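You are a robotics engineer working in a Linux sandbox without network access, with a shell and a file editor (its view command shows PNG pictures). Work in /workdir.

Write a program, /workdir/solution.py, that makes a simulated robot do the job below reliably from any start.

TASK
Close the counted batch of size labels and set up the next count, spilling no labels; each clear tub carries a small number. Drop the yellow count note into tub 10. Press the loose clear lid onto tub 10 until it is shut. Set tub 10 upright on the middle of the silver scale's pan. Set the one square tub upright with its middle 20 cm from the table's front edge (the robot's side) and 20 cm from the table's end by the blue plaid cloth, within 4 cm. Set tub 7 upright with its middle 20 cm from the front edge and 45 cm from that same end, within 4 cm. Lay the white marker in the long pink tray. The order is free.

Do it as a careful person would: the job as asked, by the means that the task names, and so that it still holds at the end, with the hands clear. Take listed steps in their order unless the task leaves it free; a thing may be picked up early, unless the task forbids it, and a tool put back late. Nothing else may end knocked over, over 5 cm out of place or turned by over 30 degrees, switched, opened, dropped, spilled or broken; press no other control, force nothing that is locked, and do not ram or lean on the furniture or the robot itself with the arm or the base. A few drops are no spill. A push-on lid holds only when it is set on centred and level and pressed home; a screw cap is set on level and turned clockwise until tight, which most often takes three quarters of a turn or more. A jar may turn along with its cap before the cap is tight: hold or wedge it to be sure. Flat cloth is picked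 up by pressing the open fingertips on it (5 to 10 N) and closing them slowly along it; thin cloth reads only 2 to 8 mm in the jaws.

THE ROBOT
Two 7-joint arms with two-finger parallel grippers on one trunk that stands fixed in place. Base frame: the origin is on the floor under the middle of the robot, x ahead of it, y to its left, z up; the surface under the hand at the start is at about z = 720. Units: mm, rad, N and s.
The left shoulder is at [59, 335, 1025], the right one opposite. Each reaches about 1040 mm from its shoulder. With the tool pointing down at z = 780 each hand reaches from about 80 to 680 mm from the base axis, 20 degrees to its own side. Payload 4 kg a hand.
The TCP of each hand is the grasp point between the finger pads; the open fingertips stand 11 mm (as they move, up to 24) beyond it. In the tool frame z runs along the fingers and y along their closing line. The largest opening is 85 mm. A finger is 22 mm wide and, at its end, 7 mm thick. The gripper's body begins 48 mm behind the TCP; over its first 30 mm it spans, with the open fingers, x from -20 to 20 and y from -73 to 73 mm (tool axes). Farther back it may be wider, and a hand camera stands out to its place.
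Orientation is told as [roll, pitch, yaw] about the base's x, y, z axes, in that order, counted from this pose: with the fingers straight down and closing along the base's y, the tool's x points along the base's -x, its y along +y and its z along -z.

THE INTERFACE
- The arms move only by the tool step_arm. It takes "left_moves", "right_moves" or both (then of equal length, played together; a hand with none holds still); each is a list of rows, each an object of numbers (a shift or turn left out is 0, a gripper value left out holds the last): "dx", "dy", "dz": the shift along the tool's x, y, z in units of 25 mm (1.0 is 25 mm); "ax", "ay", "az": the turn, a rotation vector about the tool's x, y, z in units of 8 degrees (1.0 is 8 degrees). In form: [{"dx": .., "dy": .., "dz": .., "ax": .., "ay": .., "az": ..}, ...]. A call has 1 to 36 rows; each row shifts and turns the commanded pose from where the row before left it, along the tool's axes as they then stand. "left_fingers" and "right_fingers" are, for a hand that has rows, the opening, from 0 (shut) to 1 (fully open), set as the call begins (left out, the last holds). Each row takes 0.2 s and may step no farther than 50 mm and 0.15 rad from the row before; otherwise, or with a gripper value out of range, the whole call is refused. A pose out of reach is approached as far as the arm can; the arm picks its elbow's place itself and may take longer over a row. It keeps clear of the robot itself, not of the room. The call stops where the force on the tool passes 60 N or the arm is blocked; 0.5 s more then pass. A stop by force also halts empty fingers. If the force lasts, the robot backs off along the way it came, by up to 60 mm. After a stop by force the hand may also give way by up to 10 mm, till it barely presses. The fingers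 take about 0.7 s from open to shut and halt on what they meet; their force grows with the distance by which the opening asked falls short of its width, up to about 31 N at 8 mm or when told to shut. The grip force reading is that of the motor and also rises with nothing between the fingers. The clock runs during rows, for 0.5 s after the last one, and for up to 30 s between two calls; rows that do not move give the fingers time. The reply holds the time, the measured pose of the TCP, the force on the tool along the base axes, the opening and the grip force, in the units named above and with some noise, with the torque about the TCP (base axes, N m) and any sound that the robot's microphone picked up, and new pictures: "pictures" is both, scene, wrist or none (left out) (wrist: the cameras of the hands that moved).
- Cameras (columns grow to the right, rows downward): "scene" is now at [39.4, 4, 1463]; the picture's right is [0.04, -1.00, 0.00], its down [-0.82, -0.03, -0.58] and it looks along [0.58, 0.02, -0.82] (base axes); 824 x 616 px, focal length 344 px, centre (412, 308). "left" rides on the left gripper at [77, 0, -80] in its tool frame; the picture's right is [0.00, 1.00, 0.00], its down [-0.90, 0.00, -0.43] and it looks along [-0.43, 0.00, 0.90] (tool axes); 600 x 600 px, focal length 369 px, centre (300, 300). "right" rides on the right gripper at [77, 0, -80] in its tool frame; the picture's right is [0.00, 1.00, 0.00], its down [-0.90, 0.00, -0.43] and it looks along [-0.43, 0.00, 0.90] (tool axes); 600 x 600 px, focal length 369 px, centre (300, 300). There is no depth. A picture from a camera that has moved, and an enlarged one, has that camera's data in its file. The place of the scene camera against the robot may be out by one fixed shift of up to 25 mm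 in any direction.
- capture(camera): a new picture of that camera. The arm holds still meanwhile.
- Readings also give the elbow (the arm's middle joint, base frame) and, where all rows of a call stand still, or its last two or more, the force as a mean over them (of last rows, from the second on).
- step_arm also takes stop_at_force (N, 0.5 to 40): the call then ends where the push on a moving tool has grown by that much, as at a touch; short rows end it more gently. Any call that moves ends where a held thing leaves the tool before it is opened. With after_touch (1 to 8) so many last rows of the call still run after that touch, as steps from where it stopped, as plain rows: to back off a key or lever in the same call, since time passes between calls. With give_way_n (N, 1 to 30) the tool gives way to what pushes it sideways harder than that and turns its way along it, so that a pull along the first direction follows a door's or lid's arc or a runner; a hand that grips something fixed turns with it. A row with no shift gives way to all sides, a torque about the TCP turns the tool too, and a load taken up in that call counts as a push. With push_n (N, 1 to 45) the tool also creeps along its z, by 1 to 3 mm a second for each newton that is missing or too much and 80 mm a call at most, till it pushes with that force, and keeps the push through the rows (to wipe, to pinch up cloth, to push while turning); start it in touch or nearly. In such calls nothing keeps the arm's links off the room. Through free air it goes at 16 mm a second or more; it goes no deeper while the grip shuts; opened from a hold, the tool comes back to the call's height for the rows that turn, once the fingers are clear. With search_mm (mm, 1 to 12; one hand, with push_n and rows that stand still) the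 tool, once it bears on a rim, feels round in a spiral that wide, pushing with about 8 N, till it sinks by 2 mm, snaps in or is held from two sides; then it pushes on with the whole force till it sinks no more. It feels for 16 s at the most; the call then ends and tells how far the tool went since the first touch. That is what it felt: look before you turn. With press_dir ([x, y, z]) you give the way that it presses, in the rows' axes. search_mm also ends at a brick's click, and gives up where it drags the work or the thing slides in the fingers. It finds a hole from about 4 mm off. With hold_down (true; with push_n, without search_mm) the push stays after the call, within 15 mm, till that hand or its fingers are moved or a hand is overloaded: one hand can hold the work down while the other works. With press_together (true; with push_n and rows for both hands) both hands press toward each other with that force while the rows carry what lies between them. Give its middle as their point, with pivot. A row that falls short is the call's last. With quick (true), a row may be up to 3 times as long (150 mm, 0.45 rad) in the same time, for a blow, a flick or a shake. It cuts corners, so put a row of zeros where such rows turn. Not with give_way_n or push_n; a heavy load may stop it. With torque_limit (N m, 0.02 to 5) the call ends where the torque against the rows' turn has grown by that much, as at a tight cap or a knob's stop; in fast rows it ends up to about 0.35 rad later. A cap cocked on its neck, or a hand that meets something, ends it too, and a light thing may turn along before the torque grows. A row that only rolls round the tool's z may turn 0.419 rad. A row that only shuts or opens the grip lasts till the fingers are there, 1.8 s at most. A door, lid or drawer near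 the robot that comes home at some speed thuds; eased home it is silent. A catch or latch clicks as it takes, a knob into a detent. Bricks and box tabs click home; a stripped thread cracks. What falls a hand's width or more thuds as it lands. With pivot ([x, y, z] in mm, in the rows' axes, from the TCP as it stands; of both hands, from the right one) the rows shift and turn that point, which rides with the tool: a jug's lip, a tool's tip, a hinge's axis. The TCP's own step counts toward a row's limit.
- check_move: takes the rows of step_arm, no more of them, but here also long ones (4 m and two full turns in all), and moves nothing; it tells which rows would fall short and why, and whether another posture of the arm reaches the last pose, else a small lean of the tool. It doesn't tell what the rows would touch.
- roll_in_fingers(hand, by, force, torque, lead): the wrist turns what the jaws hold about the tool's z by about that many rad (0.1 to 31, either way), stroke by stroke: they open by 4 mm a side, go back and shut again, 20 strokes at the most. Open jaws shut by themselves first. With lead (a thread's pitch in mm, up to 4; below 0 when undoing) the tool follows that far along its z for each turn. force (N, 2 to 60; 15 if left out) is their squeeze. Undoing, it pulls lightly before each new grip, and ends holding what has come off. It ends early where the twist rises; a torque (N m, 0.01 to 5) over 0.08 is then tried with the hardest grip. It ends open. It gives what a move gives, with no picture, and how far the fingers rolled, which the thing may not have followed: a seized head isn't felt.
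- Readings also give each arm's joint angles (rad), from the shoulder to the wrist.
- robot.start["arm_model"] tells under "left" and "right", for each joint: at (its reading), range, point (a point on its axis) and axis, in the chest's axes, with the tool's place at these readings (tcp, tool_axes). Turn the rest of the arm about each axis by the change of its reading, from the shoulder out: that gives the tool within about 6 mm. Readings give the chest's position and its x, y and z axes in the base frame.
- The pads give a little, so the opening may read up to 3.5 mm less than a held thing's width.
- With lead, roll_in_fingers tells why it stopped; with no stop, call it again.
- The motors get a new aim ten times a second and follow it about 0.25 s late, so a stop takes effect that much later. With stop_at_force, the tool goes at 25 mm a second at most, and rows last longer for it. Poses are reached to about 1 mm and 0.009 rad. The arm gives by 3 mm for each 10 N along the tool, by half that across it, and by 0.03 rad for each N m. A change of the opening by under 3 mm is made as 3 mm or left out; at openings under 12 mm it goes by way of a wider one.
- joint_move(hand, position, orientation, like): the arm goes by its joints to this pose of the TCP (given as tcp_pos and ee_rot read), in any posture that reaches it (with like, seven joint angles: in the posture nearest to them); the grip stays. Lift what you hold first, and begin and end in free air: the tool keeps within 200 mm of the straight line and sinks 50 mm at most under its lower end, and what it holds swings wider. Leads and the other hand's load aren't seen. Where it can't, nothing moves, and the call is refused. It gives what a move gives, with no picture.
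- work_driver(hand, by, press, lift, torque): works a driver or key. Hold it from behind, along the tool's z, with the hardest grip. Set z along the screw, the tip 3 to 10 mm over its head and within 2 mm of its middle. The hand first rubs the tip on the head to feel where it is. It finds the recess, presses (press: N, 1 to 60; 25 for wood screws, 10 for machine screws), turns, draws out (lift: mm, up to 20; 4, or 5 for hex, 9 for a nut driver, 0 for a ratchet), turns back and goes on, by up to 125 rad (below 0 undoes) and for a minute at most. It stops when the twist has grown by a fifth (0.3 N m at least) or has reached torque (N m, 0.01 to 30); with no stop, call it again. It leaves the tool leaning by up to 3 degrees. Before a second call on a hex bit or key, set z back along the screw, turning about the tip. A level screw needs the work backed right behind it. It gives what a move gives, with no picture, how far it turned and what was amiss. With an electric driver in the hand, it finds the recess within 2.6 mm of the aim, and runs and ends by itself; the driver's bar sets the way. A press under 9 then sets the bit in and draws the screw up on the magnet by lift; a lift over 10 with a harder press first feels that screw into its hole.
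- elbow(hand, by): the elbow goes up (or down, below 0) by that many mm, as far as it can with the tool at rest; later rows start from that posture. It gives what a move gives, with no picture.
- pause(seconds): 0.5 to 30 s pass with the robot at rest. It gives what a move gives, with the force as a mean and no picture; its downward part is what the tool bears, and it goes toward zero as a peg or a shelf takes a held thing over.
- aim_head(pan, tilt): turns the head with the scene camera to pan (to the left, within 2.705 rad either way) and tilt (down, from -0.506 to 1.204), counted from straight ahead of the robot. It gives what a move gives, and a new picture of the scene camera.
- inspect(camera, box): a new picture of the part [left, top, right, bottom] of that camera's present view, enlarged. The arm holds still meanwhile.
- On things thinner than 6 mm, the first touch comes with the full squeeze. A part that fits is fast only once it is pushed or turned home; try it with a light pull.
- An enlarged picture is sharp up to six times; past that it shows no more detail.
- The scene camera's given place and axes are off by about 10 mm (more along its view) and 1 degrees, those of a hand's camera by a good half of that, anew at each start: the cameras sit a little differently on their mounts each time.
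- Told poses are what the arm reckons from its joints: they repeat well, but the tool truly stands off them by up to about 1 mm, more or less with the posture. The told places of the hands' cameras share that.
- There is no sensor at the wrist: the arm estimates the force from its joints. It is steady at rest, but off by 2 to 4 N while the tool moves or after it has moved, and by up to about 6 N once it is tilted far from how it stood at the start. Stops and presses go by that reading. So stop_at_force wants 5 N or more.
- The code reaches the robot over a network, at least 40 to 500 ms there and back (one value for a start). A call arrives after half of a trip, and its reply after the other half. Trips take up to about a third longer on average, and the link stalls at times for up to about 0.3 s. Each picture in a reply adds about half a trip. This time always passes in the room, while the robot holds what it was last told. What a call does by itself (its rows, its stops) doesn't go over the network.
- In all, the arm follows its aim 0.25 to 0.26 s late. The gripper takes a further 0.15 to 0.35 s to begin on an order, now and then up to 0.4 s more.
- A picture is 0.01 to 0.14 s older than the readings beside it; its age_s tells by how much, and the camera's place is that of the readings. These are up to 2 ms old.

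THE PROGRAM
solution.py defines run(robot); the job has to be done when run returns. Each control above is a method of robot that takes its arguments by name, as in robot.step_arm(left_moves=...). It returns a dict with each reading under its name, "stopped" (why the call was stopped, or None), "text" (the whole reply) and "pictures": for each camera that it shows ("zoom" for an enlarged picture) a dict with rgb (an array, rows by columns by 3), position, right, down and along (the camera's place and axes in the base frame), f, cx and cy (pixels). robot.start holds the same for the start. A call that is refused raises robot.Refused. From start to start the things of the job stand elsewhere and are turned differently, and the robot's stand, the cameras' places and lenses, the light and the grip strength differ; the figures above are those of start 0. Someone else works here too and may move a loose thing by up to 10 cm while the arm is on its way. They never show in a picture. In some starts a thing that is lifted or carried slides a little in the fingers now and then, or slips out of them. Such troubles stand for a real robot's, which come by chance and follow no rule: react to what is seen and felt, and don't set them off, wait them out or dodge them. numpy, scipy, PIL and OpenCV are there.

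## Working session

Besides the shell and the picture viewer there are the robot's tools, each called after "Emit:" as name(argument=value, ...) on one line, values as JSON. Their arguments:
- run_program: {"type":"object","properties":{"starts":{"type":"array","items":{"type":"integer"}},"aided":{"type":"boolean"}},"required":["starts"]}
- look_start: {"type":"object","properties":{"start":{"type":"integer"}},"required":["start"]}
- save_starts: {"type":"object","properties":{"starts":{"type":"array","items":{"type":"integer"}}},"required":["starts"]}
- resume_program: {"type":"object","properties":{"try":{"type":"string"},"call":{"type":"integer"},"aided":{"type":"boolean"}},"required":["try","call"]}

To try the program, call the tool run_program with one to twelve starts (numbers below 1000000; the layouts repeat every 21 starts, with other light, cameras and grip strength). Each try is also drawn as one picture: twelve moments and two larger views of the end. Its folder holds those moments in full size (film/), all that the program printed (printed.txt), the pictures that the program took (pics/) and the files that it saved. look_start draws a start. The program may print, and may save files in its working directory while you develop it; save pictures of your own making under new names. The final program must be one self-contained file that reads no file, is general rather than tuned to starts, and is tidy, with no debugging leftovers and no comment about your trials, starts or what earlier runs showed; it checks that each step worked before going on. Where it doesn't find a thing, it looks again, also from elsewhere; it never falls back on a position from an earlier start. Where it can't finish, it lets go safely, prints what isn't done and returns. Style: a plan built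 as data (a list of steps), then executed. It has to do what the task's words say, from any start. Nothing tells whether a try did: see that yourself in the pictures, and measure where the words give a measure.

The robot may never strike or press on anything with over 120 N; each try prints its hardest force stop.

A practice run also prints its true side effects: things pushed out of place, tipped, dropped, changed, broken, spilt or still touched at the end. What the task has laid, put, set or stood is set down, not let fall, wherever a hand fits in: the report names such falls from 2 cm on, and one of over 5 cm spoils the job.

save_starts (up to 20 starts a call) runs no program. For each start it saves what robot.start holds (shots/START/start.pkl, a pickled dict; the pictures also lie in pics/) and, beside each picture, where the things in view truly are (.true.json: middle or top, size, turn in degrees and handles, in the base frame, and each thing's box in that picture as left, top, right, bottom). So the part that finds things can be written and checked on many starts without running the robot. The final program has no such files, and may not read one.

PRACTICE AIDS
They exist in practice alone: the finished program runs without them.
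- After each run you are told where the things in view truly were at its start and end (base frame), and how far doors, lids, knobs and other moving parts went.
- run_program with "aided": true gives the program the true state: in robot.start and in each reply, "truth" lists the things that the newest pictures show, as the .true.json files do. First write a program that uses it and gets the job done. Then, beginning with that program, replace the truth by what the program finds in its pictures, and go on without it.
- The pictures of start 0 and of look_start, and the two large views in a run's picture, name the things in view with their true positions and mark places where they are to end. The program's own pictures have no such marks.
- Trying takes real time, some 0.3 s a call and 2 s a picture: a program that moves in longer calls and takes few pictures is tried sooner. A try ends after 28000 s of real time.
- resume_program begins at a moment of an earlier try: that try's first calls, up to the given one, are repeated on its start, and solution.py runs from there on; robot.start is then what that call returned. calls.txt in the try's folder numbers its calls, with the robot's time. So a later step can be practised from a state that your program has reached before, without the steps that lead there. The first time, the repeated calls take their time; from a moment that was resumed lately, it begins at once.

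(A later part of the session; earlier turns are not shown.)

```bash
cd /workdir && ls dev && wc -l dev/p*.py && python3 dev/sm.py 033_ | head -80
```

```text
base.py
build.sh
c1.py
c2.py
c3.py
c4.py
c5.py
c6.py
debug.py
dims.py
e1.py
e2.py
e3.py
e4.py
e5.py
e6.py
e7.py
ed.py
k1.py
kin.py
lg.sh
lib.py
mk.sh
mont.py
mounts.pkl
p1_motion.py
p2_vision.py
p3_hand.py
p4_world.py
p5_job.py
sm.py
t1.py
t2.py
v1.py
v2.py
v3.py
x1.py
xd.sh
xdrop.py
xp.sh
  196 dev/p1_motion.py
  399 dev/p2_vision.py
  176 dev/p3_hand.py
  232 dev/p4_world.py
  436 dev/p5_job.py
 1439 total
## 033_start1 inl ['772'] nums ['10', '7'] table ['332.4 577.9 720. ']
    note@49-59:[-96,198,-720] marker@106-124:[-112,-246,4] long p@97-124:[-4,0,0] square@137-152:[-220,121,0]
    low: note@59=0.72 note@62=0.5 square tub@130=0.6 square tub@134=0.78 note@164=0.78 note@167=0.36
## 033_start17 inl ['583'] nums ['10', '7'] table ['282.6 549.5 720. ']
    note@49-59:[-106,233,0] note@59-72:[52,-449,118] note@72-81:[3,-11,-98] tub li@92-102:[15,181,100] tub li@102-115:[-27,-19,-45] note@118-129:[-29,-29,9] marker@138-156:[-108,-247,4] long p@129-156:[-4,0,0] note@170-186:[0,-344,18] 10 tub@170-186:[-2,-340,18] tub li@170-186:[-2,-340,18] square@194-209:[-217,90,0] 7 tub@220-236:[-299,134,0]
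    low: note@49=0.75 shut@188=0.79
## 033_start4 inl ['1103'] nums ['10', '7'] table ['330.5 449.2 720. ']
    note@49-59:[-109,233,0] note@59-72:[134,-439,119] note@72-81:[10,8,-99] 10 tub@72-81:[8,0,0] tub li@92-102:[48,151,100] tub li@102-114:[23,24,-45] marker@135-152:[-108,-244,4] note@165-181:[-47,-386,19] 10 tub@165-181:[-82,-359,18] tub li@165-181:[-82,-359,18] square@189-204:[-221,95,0] 7 tub@216-232:[-298,134,0]
    low: note@49=0.75
## 033_start2 inl ['458'] nums ['10', '7'] table ['329.8 498.5 720. ']
    note@49-59:[-112,232,0] note@59-72:[73,-449,119] note@72-81:[6,-3,-99] tub li@92-102:[-26,182,100] tub li@102-114:[30,-17,-45] note@117-127:[5,-5,-2] marker@135-152:[-118,-248,4] note@164-180:[-2,-291,21] 10 tub@164-180:[-17,-345,18] tub li@164-180:[-17,-345,18] square@244-259:[-220,93,0] 7 tub@271-287:[-298,134,0]
    low: square tub@187=0.61 square tub@192=0.66 square tub@194=0.64 square tub@232=0.65 square tub@234=0.74 square tub@239=0.7 square tub@241=0.78 scale@294=0.78 shut@296=0.79
## 033_start6 inl ['538'] nums ['10', '7'] table ['330.2 499.5 720. ']
    note@49-59:[-110,233,0] note@59-72:[44,-439,117] note@72-81:[-8,-7,-98] 10 tub@72-81:[-3,2,0] tub li@92-102:[2,164,96] note@102-114:[4,-1,1] tub li@102-114:[-31,12,-41] marker@135-152:[-108,-246,4] note@165-181:[34,-385,24] 10 tub@165-181:[17,-356,18] tub li@165-181:[17,-356,18] square@236-251:[-219,92,0] 7 tub@263-279:[-298,133,0]
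    low: square tub@186=0.74 square tub@188=0.6 square tub@193=0.71 square tub@229=0.57 square tub@233=0.78
## 033_start5 inl ['1103'] nums ['10', '7'] table ['330.7 447.8 720. ']
    note@49-59:[-111,234,0] note@59-72:[66,-474,120] note@72-81:[22,2,-111] 10 tub@72-81:[4,-2,0] tub li@91-101:[22,117,100] tub li@101-110:[-23,24,-45] note@113-123:[18,12,-4] marker@131-148:[-108,-244,4] note@160-176:[-15,-328,18] 10 tub@160-176:[-12,-326,18] tub li@160-176:[-12,-326,18] 7 tub@295-311:[-298,133,0]
    low: square tub@181=0.76 square tub@183=0.6 square tub@185=0.7 square tub@190=0.66 square tub@228=0.62 square tub@230=0.7 square tub@235=0.71 tub 7@238=0.59 tub 7@243=0.52 tub 7@246=0.63 tub 7@248=0.54 tub 7@250=0.42 square tub@326=0.57 square tub@329=0.66 square tub@367=0.63 square tub@369=0.67 square tub@374=0.68
```

```bash
cd /workdir && cat dev/p1*.py dev/p3*.py
```

```text
import math
from dataclasses import dataclass, replace
from functools import cache
from itertools import combinations, product

import cv2
import numpy as np
from scipy.optimize import least_squares
from scipy.spatial.distance import cdist
from scipy.spatial.transform import Rotation

X, Y, Z = np.eye(3)
TABLE_Z = 720.0
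WORK_MIDDLE, WORK_REACH = np.array([620.0, 0.0, TABLE_Z]), (360, 600)
TRAVEL_Z = 900.0            # the TCP crosses the table at this height or above
TIP = 24.3                  # nearly shut fingertips stand this far beyond the TCP
OPEN = 85.0
FINGERS_DOWN = np.diag([-1.0, 1.0, -1.0])


class Trouble(Exception):
    """A step did not go as meant; the text says what was seen or felt."""


class Blocked(Trouble):
    """A trouble that trying again at once would not mend."""


# ---------------------------------------------------------------- geometry

def turn(axis, degrees):
    return cv2.Rodrigues(np.asarray(axis, float) * math.radians(degrees))[0]


def rotvec(matrix):
    return Rotation.from_matrix(matrix).as_rotvec()


def heading(degrees):
    return turn(Z, degrees) @ X


def bearing(vector):
    return math.degrees(math.atan2(vector[1], vector[0]))


def wrap(degrees, period=360.0):
    return (degrees + period / 2) % period - period / 2


def norm(vector):
    return float(np.linalg.norm(vector))


def at_height(point, z):
    return np.array([point[0], point[1], z], float)


def down(yaw):
    """Tool axes with the fingers straight down and the camera looking along yaw."""
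    return turn(Z, yaw) @ FINGERS_DOWN


@dataclass
class Pose:
    p: np.ndarray
    R: np.ndarray

    def __matmul__(self, other):
        return Pose(self.p + self.R @ other.p, self.R @ other.R)

    def inverse(self):
        return Pose(-self.R.T @ self.p, self.R.T)

    def apply(self, points):
        return np.asarray(points, float) @ self.R.T + self.p

    def shifted(self, by):
        return Pose(self.p + by, self.R)

    def backed(self, mm):
        return self.shifted(-mm * self.R[:, 2])

    def toward(self, other, part):
        swing = Rotation.from_rotvec(part * rotvec(self.R.T @ other.R)).as_matrix()
        return Pose(self.p + part * (other.p - self.p), self.R @ swing)

    def gap(self, other):
        """Distance in mm and angle in degrees to another pose."""
        return norm(other.p - self.p), math.degrees(norm(rotvec(self.R.T @ other.R)))

    @property
    def yaw(self):
        return bearing(self.R[:, 0])

    @property
    def facing(self):
        """For a tool: the way that its camera looks."""
        return bearing(-self.R[:, 0])

    @property
    def tilt(self):
        return math.degrees(math.acos(min(1.0, abs(self.R[2, 2]))))


def level(point, yaw):
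    return Pose(np.asarray(point, float), turn(Z, yaw))


def tips_at(point, axes):
    """The tool pose that has its fingertips at this point."""
    return Pose(np.asarray(point, float) - TIP * axes[:, 2], axes)


# ---------------------------------------------------------------- the arms

class Kinematics:
    """The arm as robot.start describes it, to choose postures and grips within reach."""

    EASY = np.array([0.0, 0.8, -0.7, 1.6, 0.6, 1.0, 0.0])

    def __init__(self, start, side):
        model = start["arm_model"][side]
        chest = Pose(np.array(start["chest position"]), np.array(start["chest axes"]).T)
        self.zero = np.array(model["at"])
        self.low, self.high = np.array(model["range"]).T
        self.points = chest.apply(model["point"])
        self.axes = np.array(model["axis"]) @ chest.R.T
        self.axes /= np.linalg.norm(self.axes, axis=1, keepdims=True)
        self.tool = chest @ Pose(np.array(model["tcp"]), np.array(model["tool_axes"]).T)

    def forward(self, joints):
        frame, points, axes = Pose(np.zeros(3), np.eye(3)), [], []
        for point, axis, angle in zip(self.points, self.axes, joints - self.zero):
            points.append(frame.apply(point))
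            axes.append(frame.R @ axis)
            spin = cv2.Rodrigues(axis * angle)[0]
            frame = frame @ Pose(point - spin @ point, spin)
        return frame @ self.tool, np.array(points), np.array(axes)

    def solve(self, goal, joints, rounds, ease=0.0):
        """Joint angles for the pose, or None; ease draws the elbow toward an easy posture."""
        joints = np.array(joints, float)
        for k in range(rounds):
            tool, points, axes = self.forward(joints)
            error = np.r_[(goal.p - tool.p) / 300, rotvec(goal.R @ tool.R.T)]
            easing = ease if k < rounds - 5 else 0.0
            if norm(error) < 3e-3 and not easing:
                return joints
            jacobian = np.vstack([np.cross(axes, tool.p - points).T / 300, axes.T])
            inverse = jacobian.T @ np.linalg.inv(jacobian @ jacobian.T + 3e-4 * np.eye(6))
            pull = easing * (self.EASY - joints) * [0, 0.5, 1, 0, 0.2, 0, 0]
            step = inverse @ error + (np.eye(7) - inverse @ jacobian) @ pull
            joints += step * min(1.0, 0.4 / max(abs(step).max(), 1e-9))
        return None

    def posture(self, goal):
        """The elbow-up posture for a pose, or None."""
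        seed = self.EASY.copy()
        tool, _, axes = self.forward(seed)
        seed[6] = math.radians(wrap(goal.yaw - tool.yaw)) * np.sign(axes[6, 2])
        joints = self.solve(goal, seed, 24, ease=0.7)
        if joints is not None:
            joints[6] = wrap(joints[6], 2 * math.pi)
        return joints

    def margin(self, route):
        """The least room (rad) that any joint keeps along the route; -1 if out of reach."""
        joints = self.posture(route[0])
        least = 1.0
        for a, b in zip(route, route[1:] or route):
            mm, degrees = a.gap(b)
            count = math.ceil(max(mm / 60, degrees / 20, 1))
            for k in range(count + 1):
                if joints is not None:
                    joints = self.solve(a.toward(b, k / count), joints, 10)
                if joints is None:
                    return -1.0
                room = np.minimum(joints - self.low, self.high - joints)
                least = min(least, room.min(), joints[3] - 0.35)
        return least


class Link:
    """The robot's controls, with the newest readings and all sounds kept."""

    def __init__(self, robot):
        self.robot = robot
        self.readings = dict(robot.start)
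        self.heard = ""

    def __call__(self, control, **arguments):
        reply = getattr(self.robot, control)(**arguments)
        self.readings.update(reply)
        self.heard += "".join(line for line in reply["text"].splitlines() if "heard" in line)
        return reply


# ---------------------------------------------------------------- a hand

CAMERA = np.array([77.0, 0.0, -80.0])
SIGHT = turn(Y, -15) @ Z    # a line of sight of the hand camera that passes clear of the fingers


@cache
def hand_points(opening):
    """Points that fill out the fingers, the gripper's body and the camera, in the tool frame."""
    body = np.array(list(product((-38, 38), (-55, 55), (-80, -150))))
    camera = CAMERA + np.array(list(product((-25, 25), (-48, 48), (-30, 16))))
    parts = gripper_parts(opening) + [body, camera]
    return np.unique(np.round([a + part * (b - a) for corners in parts
                               for a, b in combinations(corners, 2) for part in (0, 0.5, 1)]), axis=0)


def spaced(route, mm, degrees):
    """The poses of a route, filled in to no more than this far apart."""
    poses = [route[0]]
    for a, b in zip(route, route[1:]):
        count = max(1, math.ceil(max(np.divide(a.gap(b), (mm, degrees)))))
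        poses += [a.toward(b, (k + 1) / count) for k in range(count)]
    return poses


class Hand:
    def __init__(self, link, side):
        self.link, self.side = link, side
        self.sign = 1 if side == "left" else -1
        self.arm = Kinematics(link.robot.start, side)
        self.shoulder = np.array([59.0, 335.0 * self.sign, 1025.0])
        self.rest = Pose(np.array([400.0, 520.0 * self.sign, 1040.0]), down(90 * self.sign))
        self.mount = None
        self.taken_at = None        # where the hand closed on what it holds

    @property
    def pose(self):
        readings = self.link.readings
        axes = Rotation.from_euler("xyz", readings[f"{self.side}_ee_rot"]).as_matrix()
        return Pose(np.array(readings[f"{self.side}_tcp_pos"], float), axes @ FINGERS_DOWN)

    @property
    def opening(self):
        return min(max(self.link.readings[f"{self.side}_grip_width"], 0.0), OPEN)

    def step(self, rows, opening=None, **options):
        options[f"{self.side}_moves"] = rows
        if opening is not None:
            options[f"{self.side}_fingers"] = opening / OPEN
        reply = self.link("step_arm", **options)
        if "left the tool" in (reply["stopped"] or ""):
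            self.taken_at = None
            raise Trouble(f"what the {self.side} hand held has left its fingers")
        return reply

    def follow(self, route, stride, **options):
        """Moves in straight lines, stride mm to a row; tells why it stopped, or None."""
        poses = spaced([self.pose, *route], stride, min(7.0, max(2.0, stride / 4)))
        steps = [a.inverse() @ b for a, b in zip(poses, poses[1:])]
        rows = [dict(zip(("dx", "dy", "dz", "ax", "ay", "az"),
                         np.r_[step.p / 25, np.degrees(rotvec(step.R)) / 8].tolist()))
                for step in steps]
        for first in range(0, len(rows), 36):
            stopped = self.step(rows[first:first + 36], **options)["stopped"]
            if stopped:
                return stopped
        return None

    def move(self, *route, stride=35, **options):
        stopped = self.follow(route, stride, **options)
        if stopped:
            raise Trouble(f"the {self.side} hand met something: {stopped}")
        if self.pose.gap(route[-1])[0] > 8:
            raise Trouble(f"the {self.side} hand did not get where it was sent")

    def settle(self, goal):
        for _ in range(3):
            if max(np.divide(self.pose.gap(goal), (0.6, 0.4))) > 1:
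                self.move(goal, stride=10)

    def lower(self, goal, early):
        """Goes slowly down to the goal, or to a touch that comes at most this early; tells which."""
        for _ in range(2):
            touched = self.follow([goal], 2.5, stop_at_force=5) is not None
            if self.pose.p[2] < goal.p[2] + early:
                return touched
        raise Trouble(f"the {self.side} hand met something on its way down")

    def feel(self, expected):
        """Brings the fingertips onto the surface that they should meet at about this pose."""
        self.move(expected.shifted(6 * Z), stride=10, stop_at_force=8)
        if not self.lower(expected.shifted(-6 * Z), early=10):
            raise Trouble(f"the {self.side} hand felt nothing under its fingers")

    def grip(self, opening):
        self.step([{}], opening)
        self.step([{}])
        return self.opening

    def rise(self):
        """Draws the hand back along its fingers, and up to the height for travel."""
        here = self.pose
        if here.p[2] < TRAVEL_Z - 5:
            out = here.backed(min(60.0, TRAVEL_Z - here.p[2]))
            routes = [[out, Pose(at_height(out.p, TRAVEL_Z) - inward * heading(bearing(
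                out.p - self.shoulder)), out.R)] for inward in (0, 40, 80)]
            self.follow(max(routes, key=lambda route: min(self.arm.margin(route), 0.1)), 35)

    def travel(self, goal, opening=OPEN):
        """Takes the hand over everything to a pose in free air; what it holds, it keeps."""
        mm, degrees = self.pose.gap(goal)
        low = min(self.pose.p[2], goal.p[2]) < TABLE_Z + 125
        if mm > (30 if low else 150) or degrees > 25 or self.arm.margin([self.pose, goal]) < 0.1:
            self.rise()
            self.swing(Pose(at_height(goal.p, max(goal.p[2], TRAVEL_Z)), goal.R))
        if self.taken_at is None and abs(self.opening - opening) > 3:
            self.step([{}], opening)
        if max(np.divide(self.pose.gap(goal), (3, 2))) > 1:
            self.move(goal)

    def swing(self, goal):
        posture = self.arm.posture(goal)
        angles = Rotation.from_matrix(goal.R @ FINGERS_DOWN).as_euler("xyz")
        like = {} if posture is None else {"like": posture.tolist()}
        reply = self.link("joint_move", hand=self.side, position=goal.p.tolist(),
                          orientation=angles.tolist(), **like)
        if reply["stopped"]:
            raise Trouble(f"the {self.side} arm was stopped: {reply['stopped']}")

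    def reaches(self, route, margin=0.15):
        """Whether the arm can come down to the route's first pose and follow it."""
        first = route[0]
        above = Pose(at_height(first.p, max(first.p[2], TRAVEL_Z)), first.R)
        return self.arm.margin([above, *route]) > margin

    def vantage(self, point, distance, yaw=None, ray=-Z):
        """A pose within reach in which the camera sees the point, as nearly as may be along the ray."""
        yaw = self.pose.facing if yaw is None else yaw
        outward = heading(bearing(point - self.shoulder))
        options = []
        for slant, roll in product((0, 12, 24, 36), range(0, 360, 20)):
            sight = turn(np.cross(outward, Z), slant) @ ray
            upright = down(roll)
            axes = Rotation.align_vectors([sight], [upright @ SIGHT])[0].as_matrix() @ upright
            pose = Pose(point - distance * sight - axes @ CAMERA, axes)
            cost = slant / 8 + pose.tilt / 12 + abs(wrap(pose.facing - yaw)) / 80
            options.append((cost, pose))
        for _, pose in sorted(options, key=lambda option: option[0]):
            if pose.p[2] > TABLE_Z + 125 and self.reaches([pose], 0.25):
                return pose
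        raise Trouble(f"the {self.side} hand cannot get a view of that place")

    def capture(self):
        picture = self.link("capture", camera=self.side)["pictures"][self.side]
        return picture, self.pose, self.opening

    def look(self):
        picture, tool, opening = self.capture()
        return View(picture, self.mount, tool, opening)

    def magnify(self, point, half=45):
        """An enlarged view of the place around a point."""
        readings = View(self.link.readings["pictures"][self.side], self.mount)
        column, row = np.clip(readings.pixels(point), half, 600 - half).astype(int).tolist()
        box = [column - half, row - half, column + half, row + half]
        return View(self.link("inspect", camera=self.side, box=box)["pictures"]["zoom"], self.mount)

    def put_back(self):
        """Brings what is held down again where it was taken."""
        if self.taken_at is not None:
            origin, self.taken_at = self.taken_at, None
            over = Pose(at_height(origin.p, max(self.pose.p[2], origin.p[2] + 15)), origin.R)
            self.follow([over], 15, stop_at_force=8)
            self.follow([Pose(at_height(self.pose.p, origin.p[2]), self.pose.R)], 3, stop_at_force=5)
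```

```bash
cd /workdir && cat dev/p2*.py
```

```text
# ---------------------------------------------------------------- pictures

def pale(r, g, b):
    return np.log(np.minimum(np.minimum(r, g), b) + 15)


def pale_without_glare(r, g, b):
    return np.where(np.minimum(np.minimum(r, g), b) > 235, np.nan, pale(r, g, b))


def bright(r, g, b):
    return np.log((r + g + b) / 3 + 10)


def yellow(r, g, b):
    return 2.0 * (np.minimum(r, g) - b) / (np.maximum(r, g) + 15)


def pink(r, g, b):
    return np.clip(5 * np.minimum(b - g, r - b) / (r + 25), 0, 0.7)


def green(r, g, b):
    return (g - r) / (g + r + 20)


def grey(r, g, b):
    return (np.minimum(np.minimum(r, g), b) + 3) / (np.maximum(np.maximum(r, g), b) + 3)


def wooden(r, g, b):
    return (r - b) / (r + 25)


def gripper_parts(opening):
    """Corner points, in the tool frame, of convex parts that enclose the fingers."""
    half = opening / 2
    tip = math.sqrt(57.5 ** 2 - (half - 5.5) ** 2) - 33
    finger = [(11, half, tip), (11, half + 8, tip), (11, half, tip - 38), (11, half + 17, tip - 38)]
    links = [(18, half, tip - 38), (18, half + 28, tip - 38), (20, 0, -55), (20, 70, -55)]
    return [np.array([(sx * x, sy * y, z) for x, y, z in part for sx in (-1, 1)])
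            for part in (finger, links) for sy in (-1, 1)]


class View:
    """A picture with its camera's place, corrected by the mount, and the fingers left out."""

    def __init__(self, picture, mount=None, tool=None, opening=OPEN):
        self.rgb = picture["rgb"].astype(np.float32)
        self.focal = picture["f"]
        self.centre = np.array([picture["cx"], picture["cy"]]) - 0.5
        axes = np.array([picture["right"], picture["down"], picture["along"]], float).T
        self.camera = Pose(np.array(picture["position"], float), axes)
        if mount is not None:
            self.camera = self.camera @ mount
        self.hidden = np.zeros(self.rgb.shape[:2], np.uint8)
        for part in gripper_parts(opening) if tool is not None else ():
            hull = cv2.convexHull(self.pixels(tool.apply(part)).astype(np.int32))
            cv2.fillConvexPoly(self.hidden, hull, 1)
        self.hidden = cv2.dilate(self.hidden, np.ones((9, 9), np.uint8))
        self.cues = {}

    def pixels(self, points):
        local = self.camera.inverse().apply(points)
        return self.centre + self.focal * local[..., :2] / np.maximum(local[..., 2:], 1.0)

    def rays(self, pixels):
        """Unit directions in the camera's frame."""
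        rays = np.c_[(pixels - self.centre) / self.focal, np.ones(len(pixels))]
        return rays / np.linalg.norm(rays, axis=1, keepdims=True)

    def sample(self, cue, points):
        """The cue at a table of points; NaN where they are not in sight."""
        if cue not in self.cues:
            self.cues[cue] = np.where(self.hidden, np.nan, cue(*cv2.split(self.rgb)))
        pixels = np.clip(self.pixels(points), -9, 9999).astype(np.float32)
        return cv2.remap(self.cues[cue].astype(np.float32), pixels, None, cv2.INTER_LINEAR,
                         borderValue=float("nan"))

    def grain(self, points):
        """Millimetres to a pixel at these points."""
        return np.linalg.norm(points - self.camera.p, axis=-1) / self.focal


def grid(xs, ys, z=0.0):
    return np.stack(np.broadcast_arrays(xs[:, None], ys[None, :], z), axis=-1)


def patch(views, cue, pose, xs, ys):
    """The median of a cue over a patch of a thing; NaN if it is not in sight."""
    points = pose.apply(grid(np.linspace(*xs, 9), np.linspace(*ys, 7)))
    values = np.concatenate([view.sample(cue, points).ravel() for view in views])
    values = values[np.isfinite(values)]
    return float(np.median(values)) if len(values) > 10 else math.nan


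def landmarks(view):
    """Small marks in the table's wood: their rough places, the rays to them, and their looks."""
    points = grid(*(np.arange(WORK_MIDDLE[k] - WORK_REACH[k], WORK_MIDDLE[k] + WORK_REACH[k], 0.8)
                    for k in range(2)), TABLE_Z)
    wood = cv2.blur(np.nan_to_num(view.sample(wooden, points)), (5, 5)) > 0.4
    wood = cv2.erode(wood.astype(np.uint8), np.ones((15, 15), np.uint8))
    plan = np.nan_to_num(view.sample(bright, points), nan=4.5)
    plan = np.clip(128 + 300 * (plan - cv2.GaussianBlur(plan, (0, 0), 10)), 0, 255)
    sift = cv2.SIFT_create(3000, 3, 0.01, 12, 1.6, True)
    marks, looks = sift.detectAndCompute(plan.astype(np.uint8), wood)
    if not marks:
        return np.zeros((0, 3)), np.zeros((0, 3)), np.zeros((0, 128), np.float32)
    places = points[0, 0] + 0.8 * np.array([(mark.pt[1], mark.pt[0], 0) for mark in marks])
    return places, view.rays(view.pixels(places)), looks


def shared_marks(marks_a, marks_b):
    """The rays, from each of two views, to the marks that both show."""
    (places_a, rays_a, looks_a), (places_b, rays_b, looks_b) = marks_a, marks_b
    near = (cdist(places_a, places_b) < 70).astype(np.uint8)
    rivals = cv2.BFMatcher().knnMatch(looks_a, looks_b, k=2, mask=near) if near.any() else []
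    best = [two[0] for two in rivals if len(two) == 2 and two[0].distance < 0.8 * two[1].distance]
    return rays_a[[pair.queryIdx for pair in best]], rays_b[[pair.trainIdx for pair in best]]


def crossing(camera_a, rays_a, camera_b, rays_b):
    """For pairs of rays: how far they pass each other, how high, and the sine of their angle."""
    a, b = rays_a @ camera_a.R.T, rays_b @ camera_b.R.T
    across, base = np.cross(a, b), camera_b.p - camera_a.p
    sine = np.linalg.norm(across, axis=1) + 1e-9
    along = np.sum(np.cross(base, b) * across, axis=1) / sine ** 2
    return across @ base / sine, camera_a.p[2] + along * a[:, 2] - TABLE_Z, sine


def find_mounts(views, owners):
    """How each hand camera (owner 0 or 1) sits against its told place, from marks that views share."""
    marks = [landmarks(view) for view in views]
    pairs = []
    for a, b in combinations(range(len(views)), 2):
        rays_a, rays_b = shared_marks(marks[a], marks[b])
        miss, height, sine = crossing(views[a].camera, rays_a, views[b].camera, rays_b)
        likely = (abs(miss) < 35) & (abs(height - 20) * sine < 45) & (sine > 0.08)
        pairs.append((a, rays_a[likely], b, rays_b[likely]))

    def mounts(x):
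        return [Pose(own[:3], cv2.Rodrigues(np.radians(own[3:]))[0]) for own in x.reshape(2, 6)]

    def errors(x):
        both = mounts(x)
        cameras = [view.camera @ both[owner] for view, owner in zip(views, owners)]
        met = [crossing(cameras[a], rays_a, cameras[b], rays_b) for a, rays_a, b, rays_b in pairs]
        return np.concatenate([miss for miss, _, _ in met] + [h * s for _, h, s in met])

    x, limit = np.zeros(12), np.array([30.0, 30.0, 35.0, 3.0, 3.0, 3.0] * 2)
    for scale in (6, 2, 0.7):
        x = least_squares(errors, x, loss="cauchy", f_scale=scale, bounds=(-limit, limit),
                          x_scale=limit).x
    agree = np.all(abs(errors(x).reshape(2, -1)) < 1.2, axis=0)
    seen_by = np.array([(owners[a], owners[b]) for a, rays, b, _ in pairs for _ in rays])
    if min(np.sum(np.any(seen_by[agree] == owner, axis=1)) for owner in range(2)) < 40:
        raise Trouble("the hand cameras' pictures do not agree with each other")
    return mounts(x)


# ---------------------------------------------------------------- finding outlines

@dataclass(frozen=True)
class Shape:
    """A thing as its outline from above: a rounded rectangle, long along its own x."""
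    name: str
    length: float
    width: float
    corner: float
    height: float           # of the outline over what the thing stands on
    cue: object             # what is higher inside the outline than outside
    band: float = 0.0       # the width of the rim, if only that shows
    number: str = ""
    sure: float = 0.68      # the share of the outline that has to show
    blur: float = 0.7       # how far off the outline its edge may show, besides a pixel
    beyond: tuple = (0.0, 2.0)      # how far the body stands past the outline's ends, and over it

    def outline(self):
        """Points along the outline and their outward normals."""
        points, normals = [], []
        for side in range(4):
            out, along = heading(90 * side), heading(90 * side + 90)
            size = np.array([self.length, self.width])[[side % 2, 1 - side % 2]]
            deep, wide = size / 2 - self.corner
            count = max(2, min(20, round(wide / 2.5)))
            for part in (np.arange(count) + 0.5) / count * 2 - 1:
                points.append((deep + self.corner) * out + part * wide * along)
                normals.append(out)
            for angle in (22.5, 45, 67.5) if self.corner > 10 else ():
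                normals.append(heading(90 * side + angle))
                points.append(deep * out + wide * along + self.corner * normals[-1])
        return np.array(points), np.array(normals)

    def distance(self, pose, points):
        """How far points lie outside the thing's body."""
        local = pose.inverse().apply(points)
        core = np.array([self.length / 2 + self.beyond[0], self.width / 2]) - self.corner
        beside = np.linalg.norm(np.maximum(abs(local[..., :2]) - core, 0), axis=-1) - self.corner
        return np.maximum(beside, local[..., 2] - self.beyond[1])

    def underside(self):
        body = replace(self, length=self.length + 2 * self.beyond[0])
        return body.outline()[0] - self.height * Z


def contrast(shape, sample):
    """How strongly the outline shows, from 0 to 1; sample(mm) gives the cue that far outside it."""
    inside = sample(-(shape.band / 2 or 3.5))
    step = inside - sample(3.0)
    if shape.band:
        step = np.minimum(step, inside - sample(-shape.band - 2.0) + 0.1)
    return np.tanh(np.maximum(step, -0.05) / 0.4)


def search(shape, views, middle, reach, yaws=(-90, 90), count=4):
    """The likeliest level places of the outline within reach (x, y) of the middle."""
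    cell, bins = 2.0, 24
    points, normals = shape.outline()
    radius = np.linalg.norm(points, axis=1).max()
    border = int(radius / cell) + 2
    inner = (np.broadcast_to(reach, 2) / cell).astype(int)
    places = grid(*(middle[k] + cell * np.arange(-inner[k] - border, inner[k] + border + 1)
                    for k in range(2)), middle[2])
    shows = np.zeros((bins,) + places.shape[:2], np.float32)
    weights = np.zeros_like(shows)
    for view in views:
        plan = view.sample(shape.cue, places)
        weight = (view.grain(places) ** -3).astype(np.float32)
        for k in range(bins):
            out = heading(k * 360 / bins) / cell
            value = contrast(shape, lambda mm: cv2.warpAffine(
                plan, np.array([[1, 0, -mm * out[1]], [0, 1, -mm * out[0]]]), plan.shape[::-1]))
            shows[k] += weight * np.nan_to_num(value)
            weights[k] += weight * np.isfinite(value)
    shows = np.where(weights > 0, shows / (weights + 1e-9), np.float32(0.15))
    best = np.full(2 * inner + 1, -1.0, np.float32)
    best_yaw = np.zeros_like(best)
    for yaw in np.arange(*yaws, min(8.0, math.degrees(4.0 / radius))):
        total = np.zeros_like(best)
        corners = np.rint(points @ turn(Z, yaw).T / cell).astype(int) + border
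        for (i, j, _), normal in zip(corners, normals):
            k = round((bearing(normal) + yaw) * bins / 360) % bins
            total += shows[k, i:i + best.shape[0], j:j + best.shape[1]]
        best_yaw[total > best] = yaw
        best = np.maximum(best, total)
    found = []
    for _ in range(count):
        i, j = np.unravel_index(best.argmax(), best.shape)
        if best[i, j] > 0:
            found.append(level(places[i + border, j + border], best_yaw[i, j]))
        best[max(i - 12, 0):i + 13, max(j - 12, 0):j + 13] = 0
    return found


FLAT, LOOSE = [0, 1, 5], [0, 1, 2, 3, 4, 5]     # the shifts and turns that a fit may change


def edge_offsets(shape, view, pose, slack):
    """For each point of the outline: how far outside it the edge shows, and how clearly."""
    points, normals = shape.outline()
    span = max(1, round(view.grain(pose.p) / 0.2))
    offsets = 0.2 * np.arange(-round(slack / 0.2) - 2 * span, round(slack / 0.2) + 2 * span + 1)
    across = points[:, None] + offsets[:, None] * normals[:, None]
    profile = np.mean([view.sample(shape.cue, pose.apply(across + mm * np.cross(Z, normals)[:, None]))
                       for mm in (-1.5, 0, 1.5)], axis=0)
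    profile = cv2.blur(np.nan_to_num(profile), (span | 1, 1)) + 0 * profile.sum(axis=1, keepdims=True)
    steps = (profile[:, :-2 * span] - profile[:, 2 * span:])[:, span:-span]
    offsets = offsets[2 * span:-2 * span]
    picks = np.nan_to_num(steps * (1 - 0.3 * (offsets / slack) ** 2)).argmax(axis=1)
    return offsets[picks], steps[np.arange(len(picks)), picks]


def fit(shape, views, pose, free=FLAT, slacks=(4.0, 2.5, 1.6, 1.6)):
    """The pose drawn onto the edges in the pictures."""
    points, normals = shape.outline()
    for slack in slacks:
        rows, offsets, weights = [], [], []
        for view in views:
            offset, step = edge_offsets(shape, view, pose, slack)
            ray = points - pose.inverse().apply(view.camera.p)
            sense = normals - np.outer(np.sum(normals * ray, axis=1) / ray[:, 2], Z)
            rows.append(np.c_[sense, np.cross(points, sense) / 100][:, free])
            offsets.append(offset)
            weights.append(np.clip(np.nan_to_num(step) / 0.25, 0, 1) / view.grain(pose.p) ** 2)
        rows, offsets, weights = (np.concatenate(part) for part in (rows, offsets, weights))
        change, trust = np.zeros(6), weights
        for _ in range(8):
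            normal = (rows.T * trust) @ rows + 0.05 * np.eye(len(free))
            change[free] = np.linalg.solve(normal, (rows.T * trust) @ offsets)
            trust = weights / (1 + ((rows @ change[free] - offsets) / (0.3 * slack)) ** 2) ** 2
        pose = pose @ Pose(change[:3], cv2.Rodrigues(change[3:] / 100)[0])
    return pose


def support(shape, views, pose):
    """The share of the outline in sight that has its edge in place, and the share in sight."""
    hits, weights = [], []
    for view in views:
        offset, step = edge_offsets(shape, view, pose, shape.blur + 2.3)
        grain = view.grain(pose.p)
        hits.append((abs(offset) < shape.blur + grain) & (np.nan_to_num(step) > 0.07))
        weights.append(np.isfinite(step) / grain ** 3)
    hits, weights = np.array(hits), np.array(weights)
    seen = weights.sum(axis=0) > 0
    if not seen.any():
        return 0.0, 0.0
    shares = (hits * weights).sum(axis=0)[seen] / weights.sum(axis=0)[seen]
    return float(shares.mean()), float(seen.mean())


NOTE = Shape("the note", 46, 45.5, 0, 1, yellow, sure=0.55, blur=1.2)
LID = Shape("the lid", 161.5, 109.7, 22, 4, pale, band=10)
TUB_10 = Shape("tub 10", 158, 106.3, 20.5, 56.5, pale, band=4.5, number="10")
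TUB_7 = Shape("tub 7", 158, 105, 20.5, 41, pale, band=4.5, number="7")
SQUARE_TUB = Shape("the square tub", 159, 159, 20.5, 69.2, pale, band=4.5)
SHUT_TUB = replace(LID, name="tub 10 with its lid", height=58, cue=pale_without_glare, sure=0.5)
SCALE = Shape("the scale", 219.5, 169, 20, 17.5, grey, sure=0.6, blur=2.0)
TRAY = Shape("the tray", 420, 43, 7, 7.5, pink, beyond=(0, 3.5))
MARKER = Shape("the marker", 107, 14.4, 0, 7, pale, beyond=(30, 7))
LID_ON_TUB = 59.0           # the height of the loose lid's outline over the table
MARKER_IN_TRAY = 11.0
NOTE_YELLOW = 0.9
HALF_TURN = level((0, 0, 0), 180)


class TableCorner(Shape):
    """The front edge and one end of the table; x runs back along the end, width along the front."""

    def outline(self):
        front = [(0, part * self.width, 0) for part in np.linspace(0.04, 1, 40)]
        end = [(part * self.length, 0, 0) for part in np.linspace(0.04, 1, 40)]
        return np.array(front + end), np.array([-X] * 40 + [-np.sign(self.width) * Y] * 40)


def cloth_side(views):
    """+1 if the blue cloth lies to the robot's left, -1 if to its right."""
    votes = 0
    for view in views:
        r, g, b = cv2.split(cv2.blur(view.rgb, (9, 9)))
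        rows, columns = np.nonzero((b > 1.3 * r + 3) & (b > g) & (view.hidden == 0))
        rays = view.rays(np.c_[columns, rows]) @ view.camera.R.T
        votes += np.sign(view.camera.p[1] + 400 * rays[:, 1]).sum()
    return 1 if votes >= 0 else -1


def has_wide_rim(views, pose):
    """Whether an even band runs inside the outline, as on the lid and not on an open tub."""
    points, normals = LID.outline()
    across = pose.apply(points[:, None] - np.linspace(2, 9.5, 11)[:, None] * normals[:, None])
    spread = np.concatenate([np.ptp(view.sample(pale, across), axis=1) for view in views])
    return np.sum(spread < 0.28) > np.sum(spread >= 0.28)


def vetted(shape, views, pose):
    """The pose with its x toward the thing's telling end; None if the thing's marks are not there."""
    ends = [pose, pose @ HALF_TURN]
    if shape is SCALE:
        display = [patch(views, green, end, (72, 100), (-25, 25)) for end in ends]
        return ends[int(display[1] > display[0])] if np.isfinite(display).all() else None
    if shape is MARKER:
        barrel = patch(views, pale, pose, (-25, 25), (-3, 3))
        caps = np.nan_to_num([barrel - patch(views, bright, end, (57, 70), (-3, 3)) for end in ends])
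        return ends[caps.argmax()] if caps.max() > 0.9 else None
    if shape is NOTE:
        return pose if patch(views, yellow, pose, (-15, 15), (-15, 15)) > NOTE_YELLOW else None
    if shape in (LID, SHUT_TUB):
        return pose if has_wide_rim(views, pose) else None
    return pose


def sticker(shape, end):
    """The sticker's frame on the tub's end wall: x to the right and y down, seen from outside."""
    wall = turn(Y, 12) @ np.array([Y, -Z, -X]).T
    return end @ Pose(np.array([shape.length / 2 - 8, 0, -20]), wall)


def read_number(view, frame):
    """The number from 1 to 10 that shows on a sticker, or None."""
    cell = 0.4
    points = grid(np.arange(-18, 18, cell), np.arange(-16, 16, cell)).transpose(1, 0, 2)
    picture = view.sample(bright, frame.apply(points))
    picture = cv2.GaussianBlur(np.exp(np.nan_to_num(picture)), (0, 0), 0.7)
    scores = {}
    for number in map(str, range(1, 11)):
        ink = np.zeros((120, 200), np.uint8)
        cv2.putText(ink, number, (20, 100), cv2.FONT_HERSHEY_SIMPLEX, 3.5, 255, 15)
        left, top, width, height = cv2.boundingRect(ink)
        ink = ink[top:top + height, left:left + width]
        scores[number] = -1.0
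        for tall, narrow in product((7, 8, 9, 10, 11), (0.6, 0.75, 0.9)):
            size = round(tall * narrow * width / height / cell), round(tall / cell)
            paper = 255 - np.pad(cv2.resize(ink, size, interpolation=cv2.INTER_AREA), 4)
            paper = cv2.GaussianBlur(paper.astype(np.float32), (0, 0), 1.0)
            match = cv2.matchTemplate(picture, paper, cv2.TM_CCOEFF_NORMED)
            scores[number] = max(scores[number], float(match.max()))
    best = max(scores, key=scores.get)
    return best if scores[best] > 0.65 else None
```

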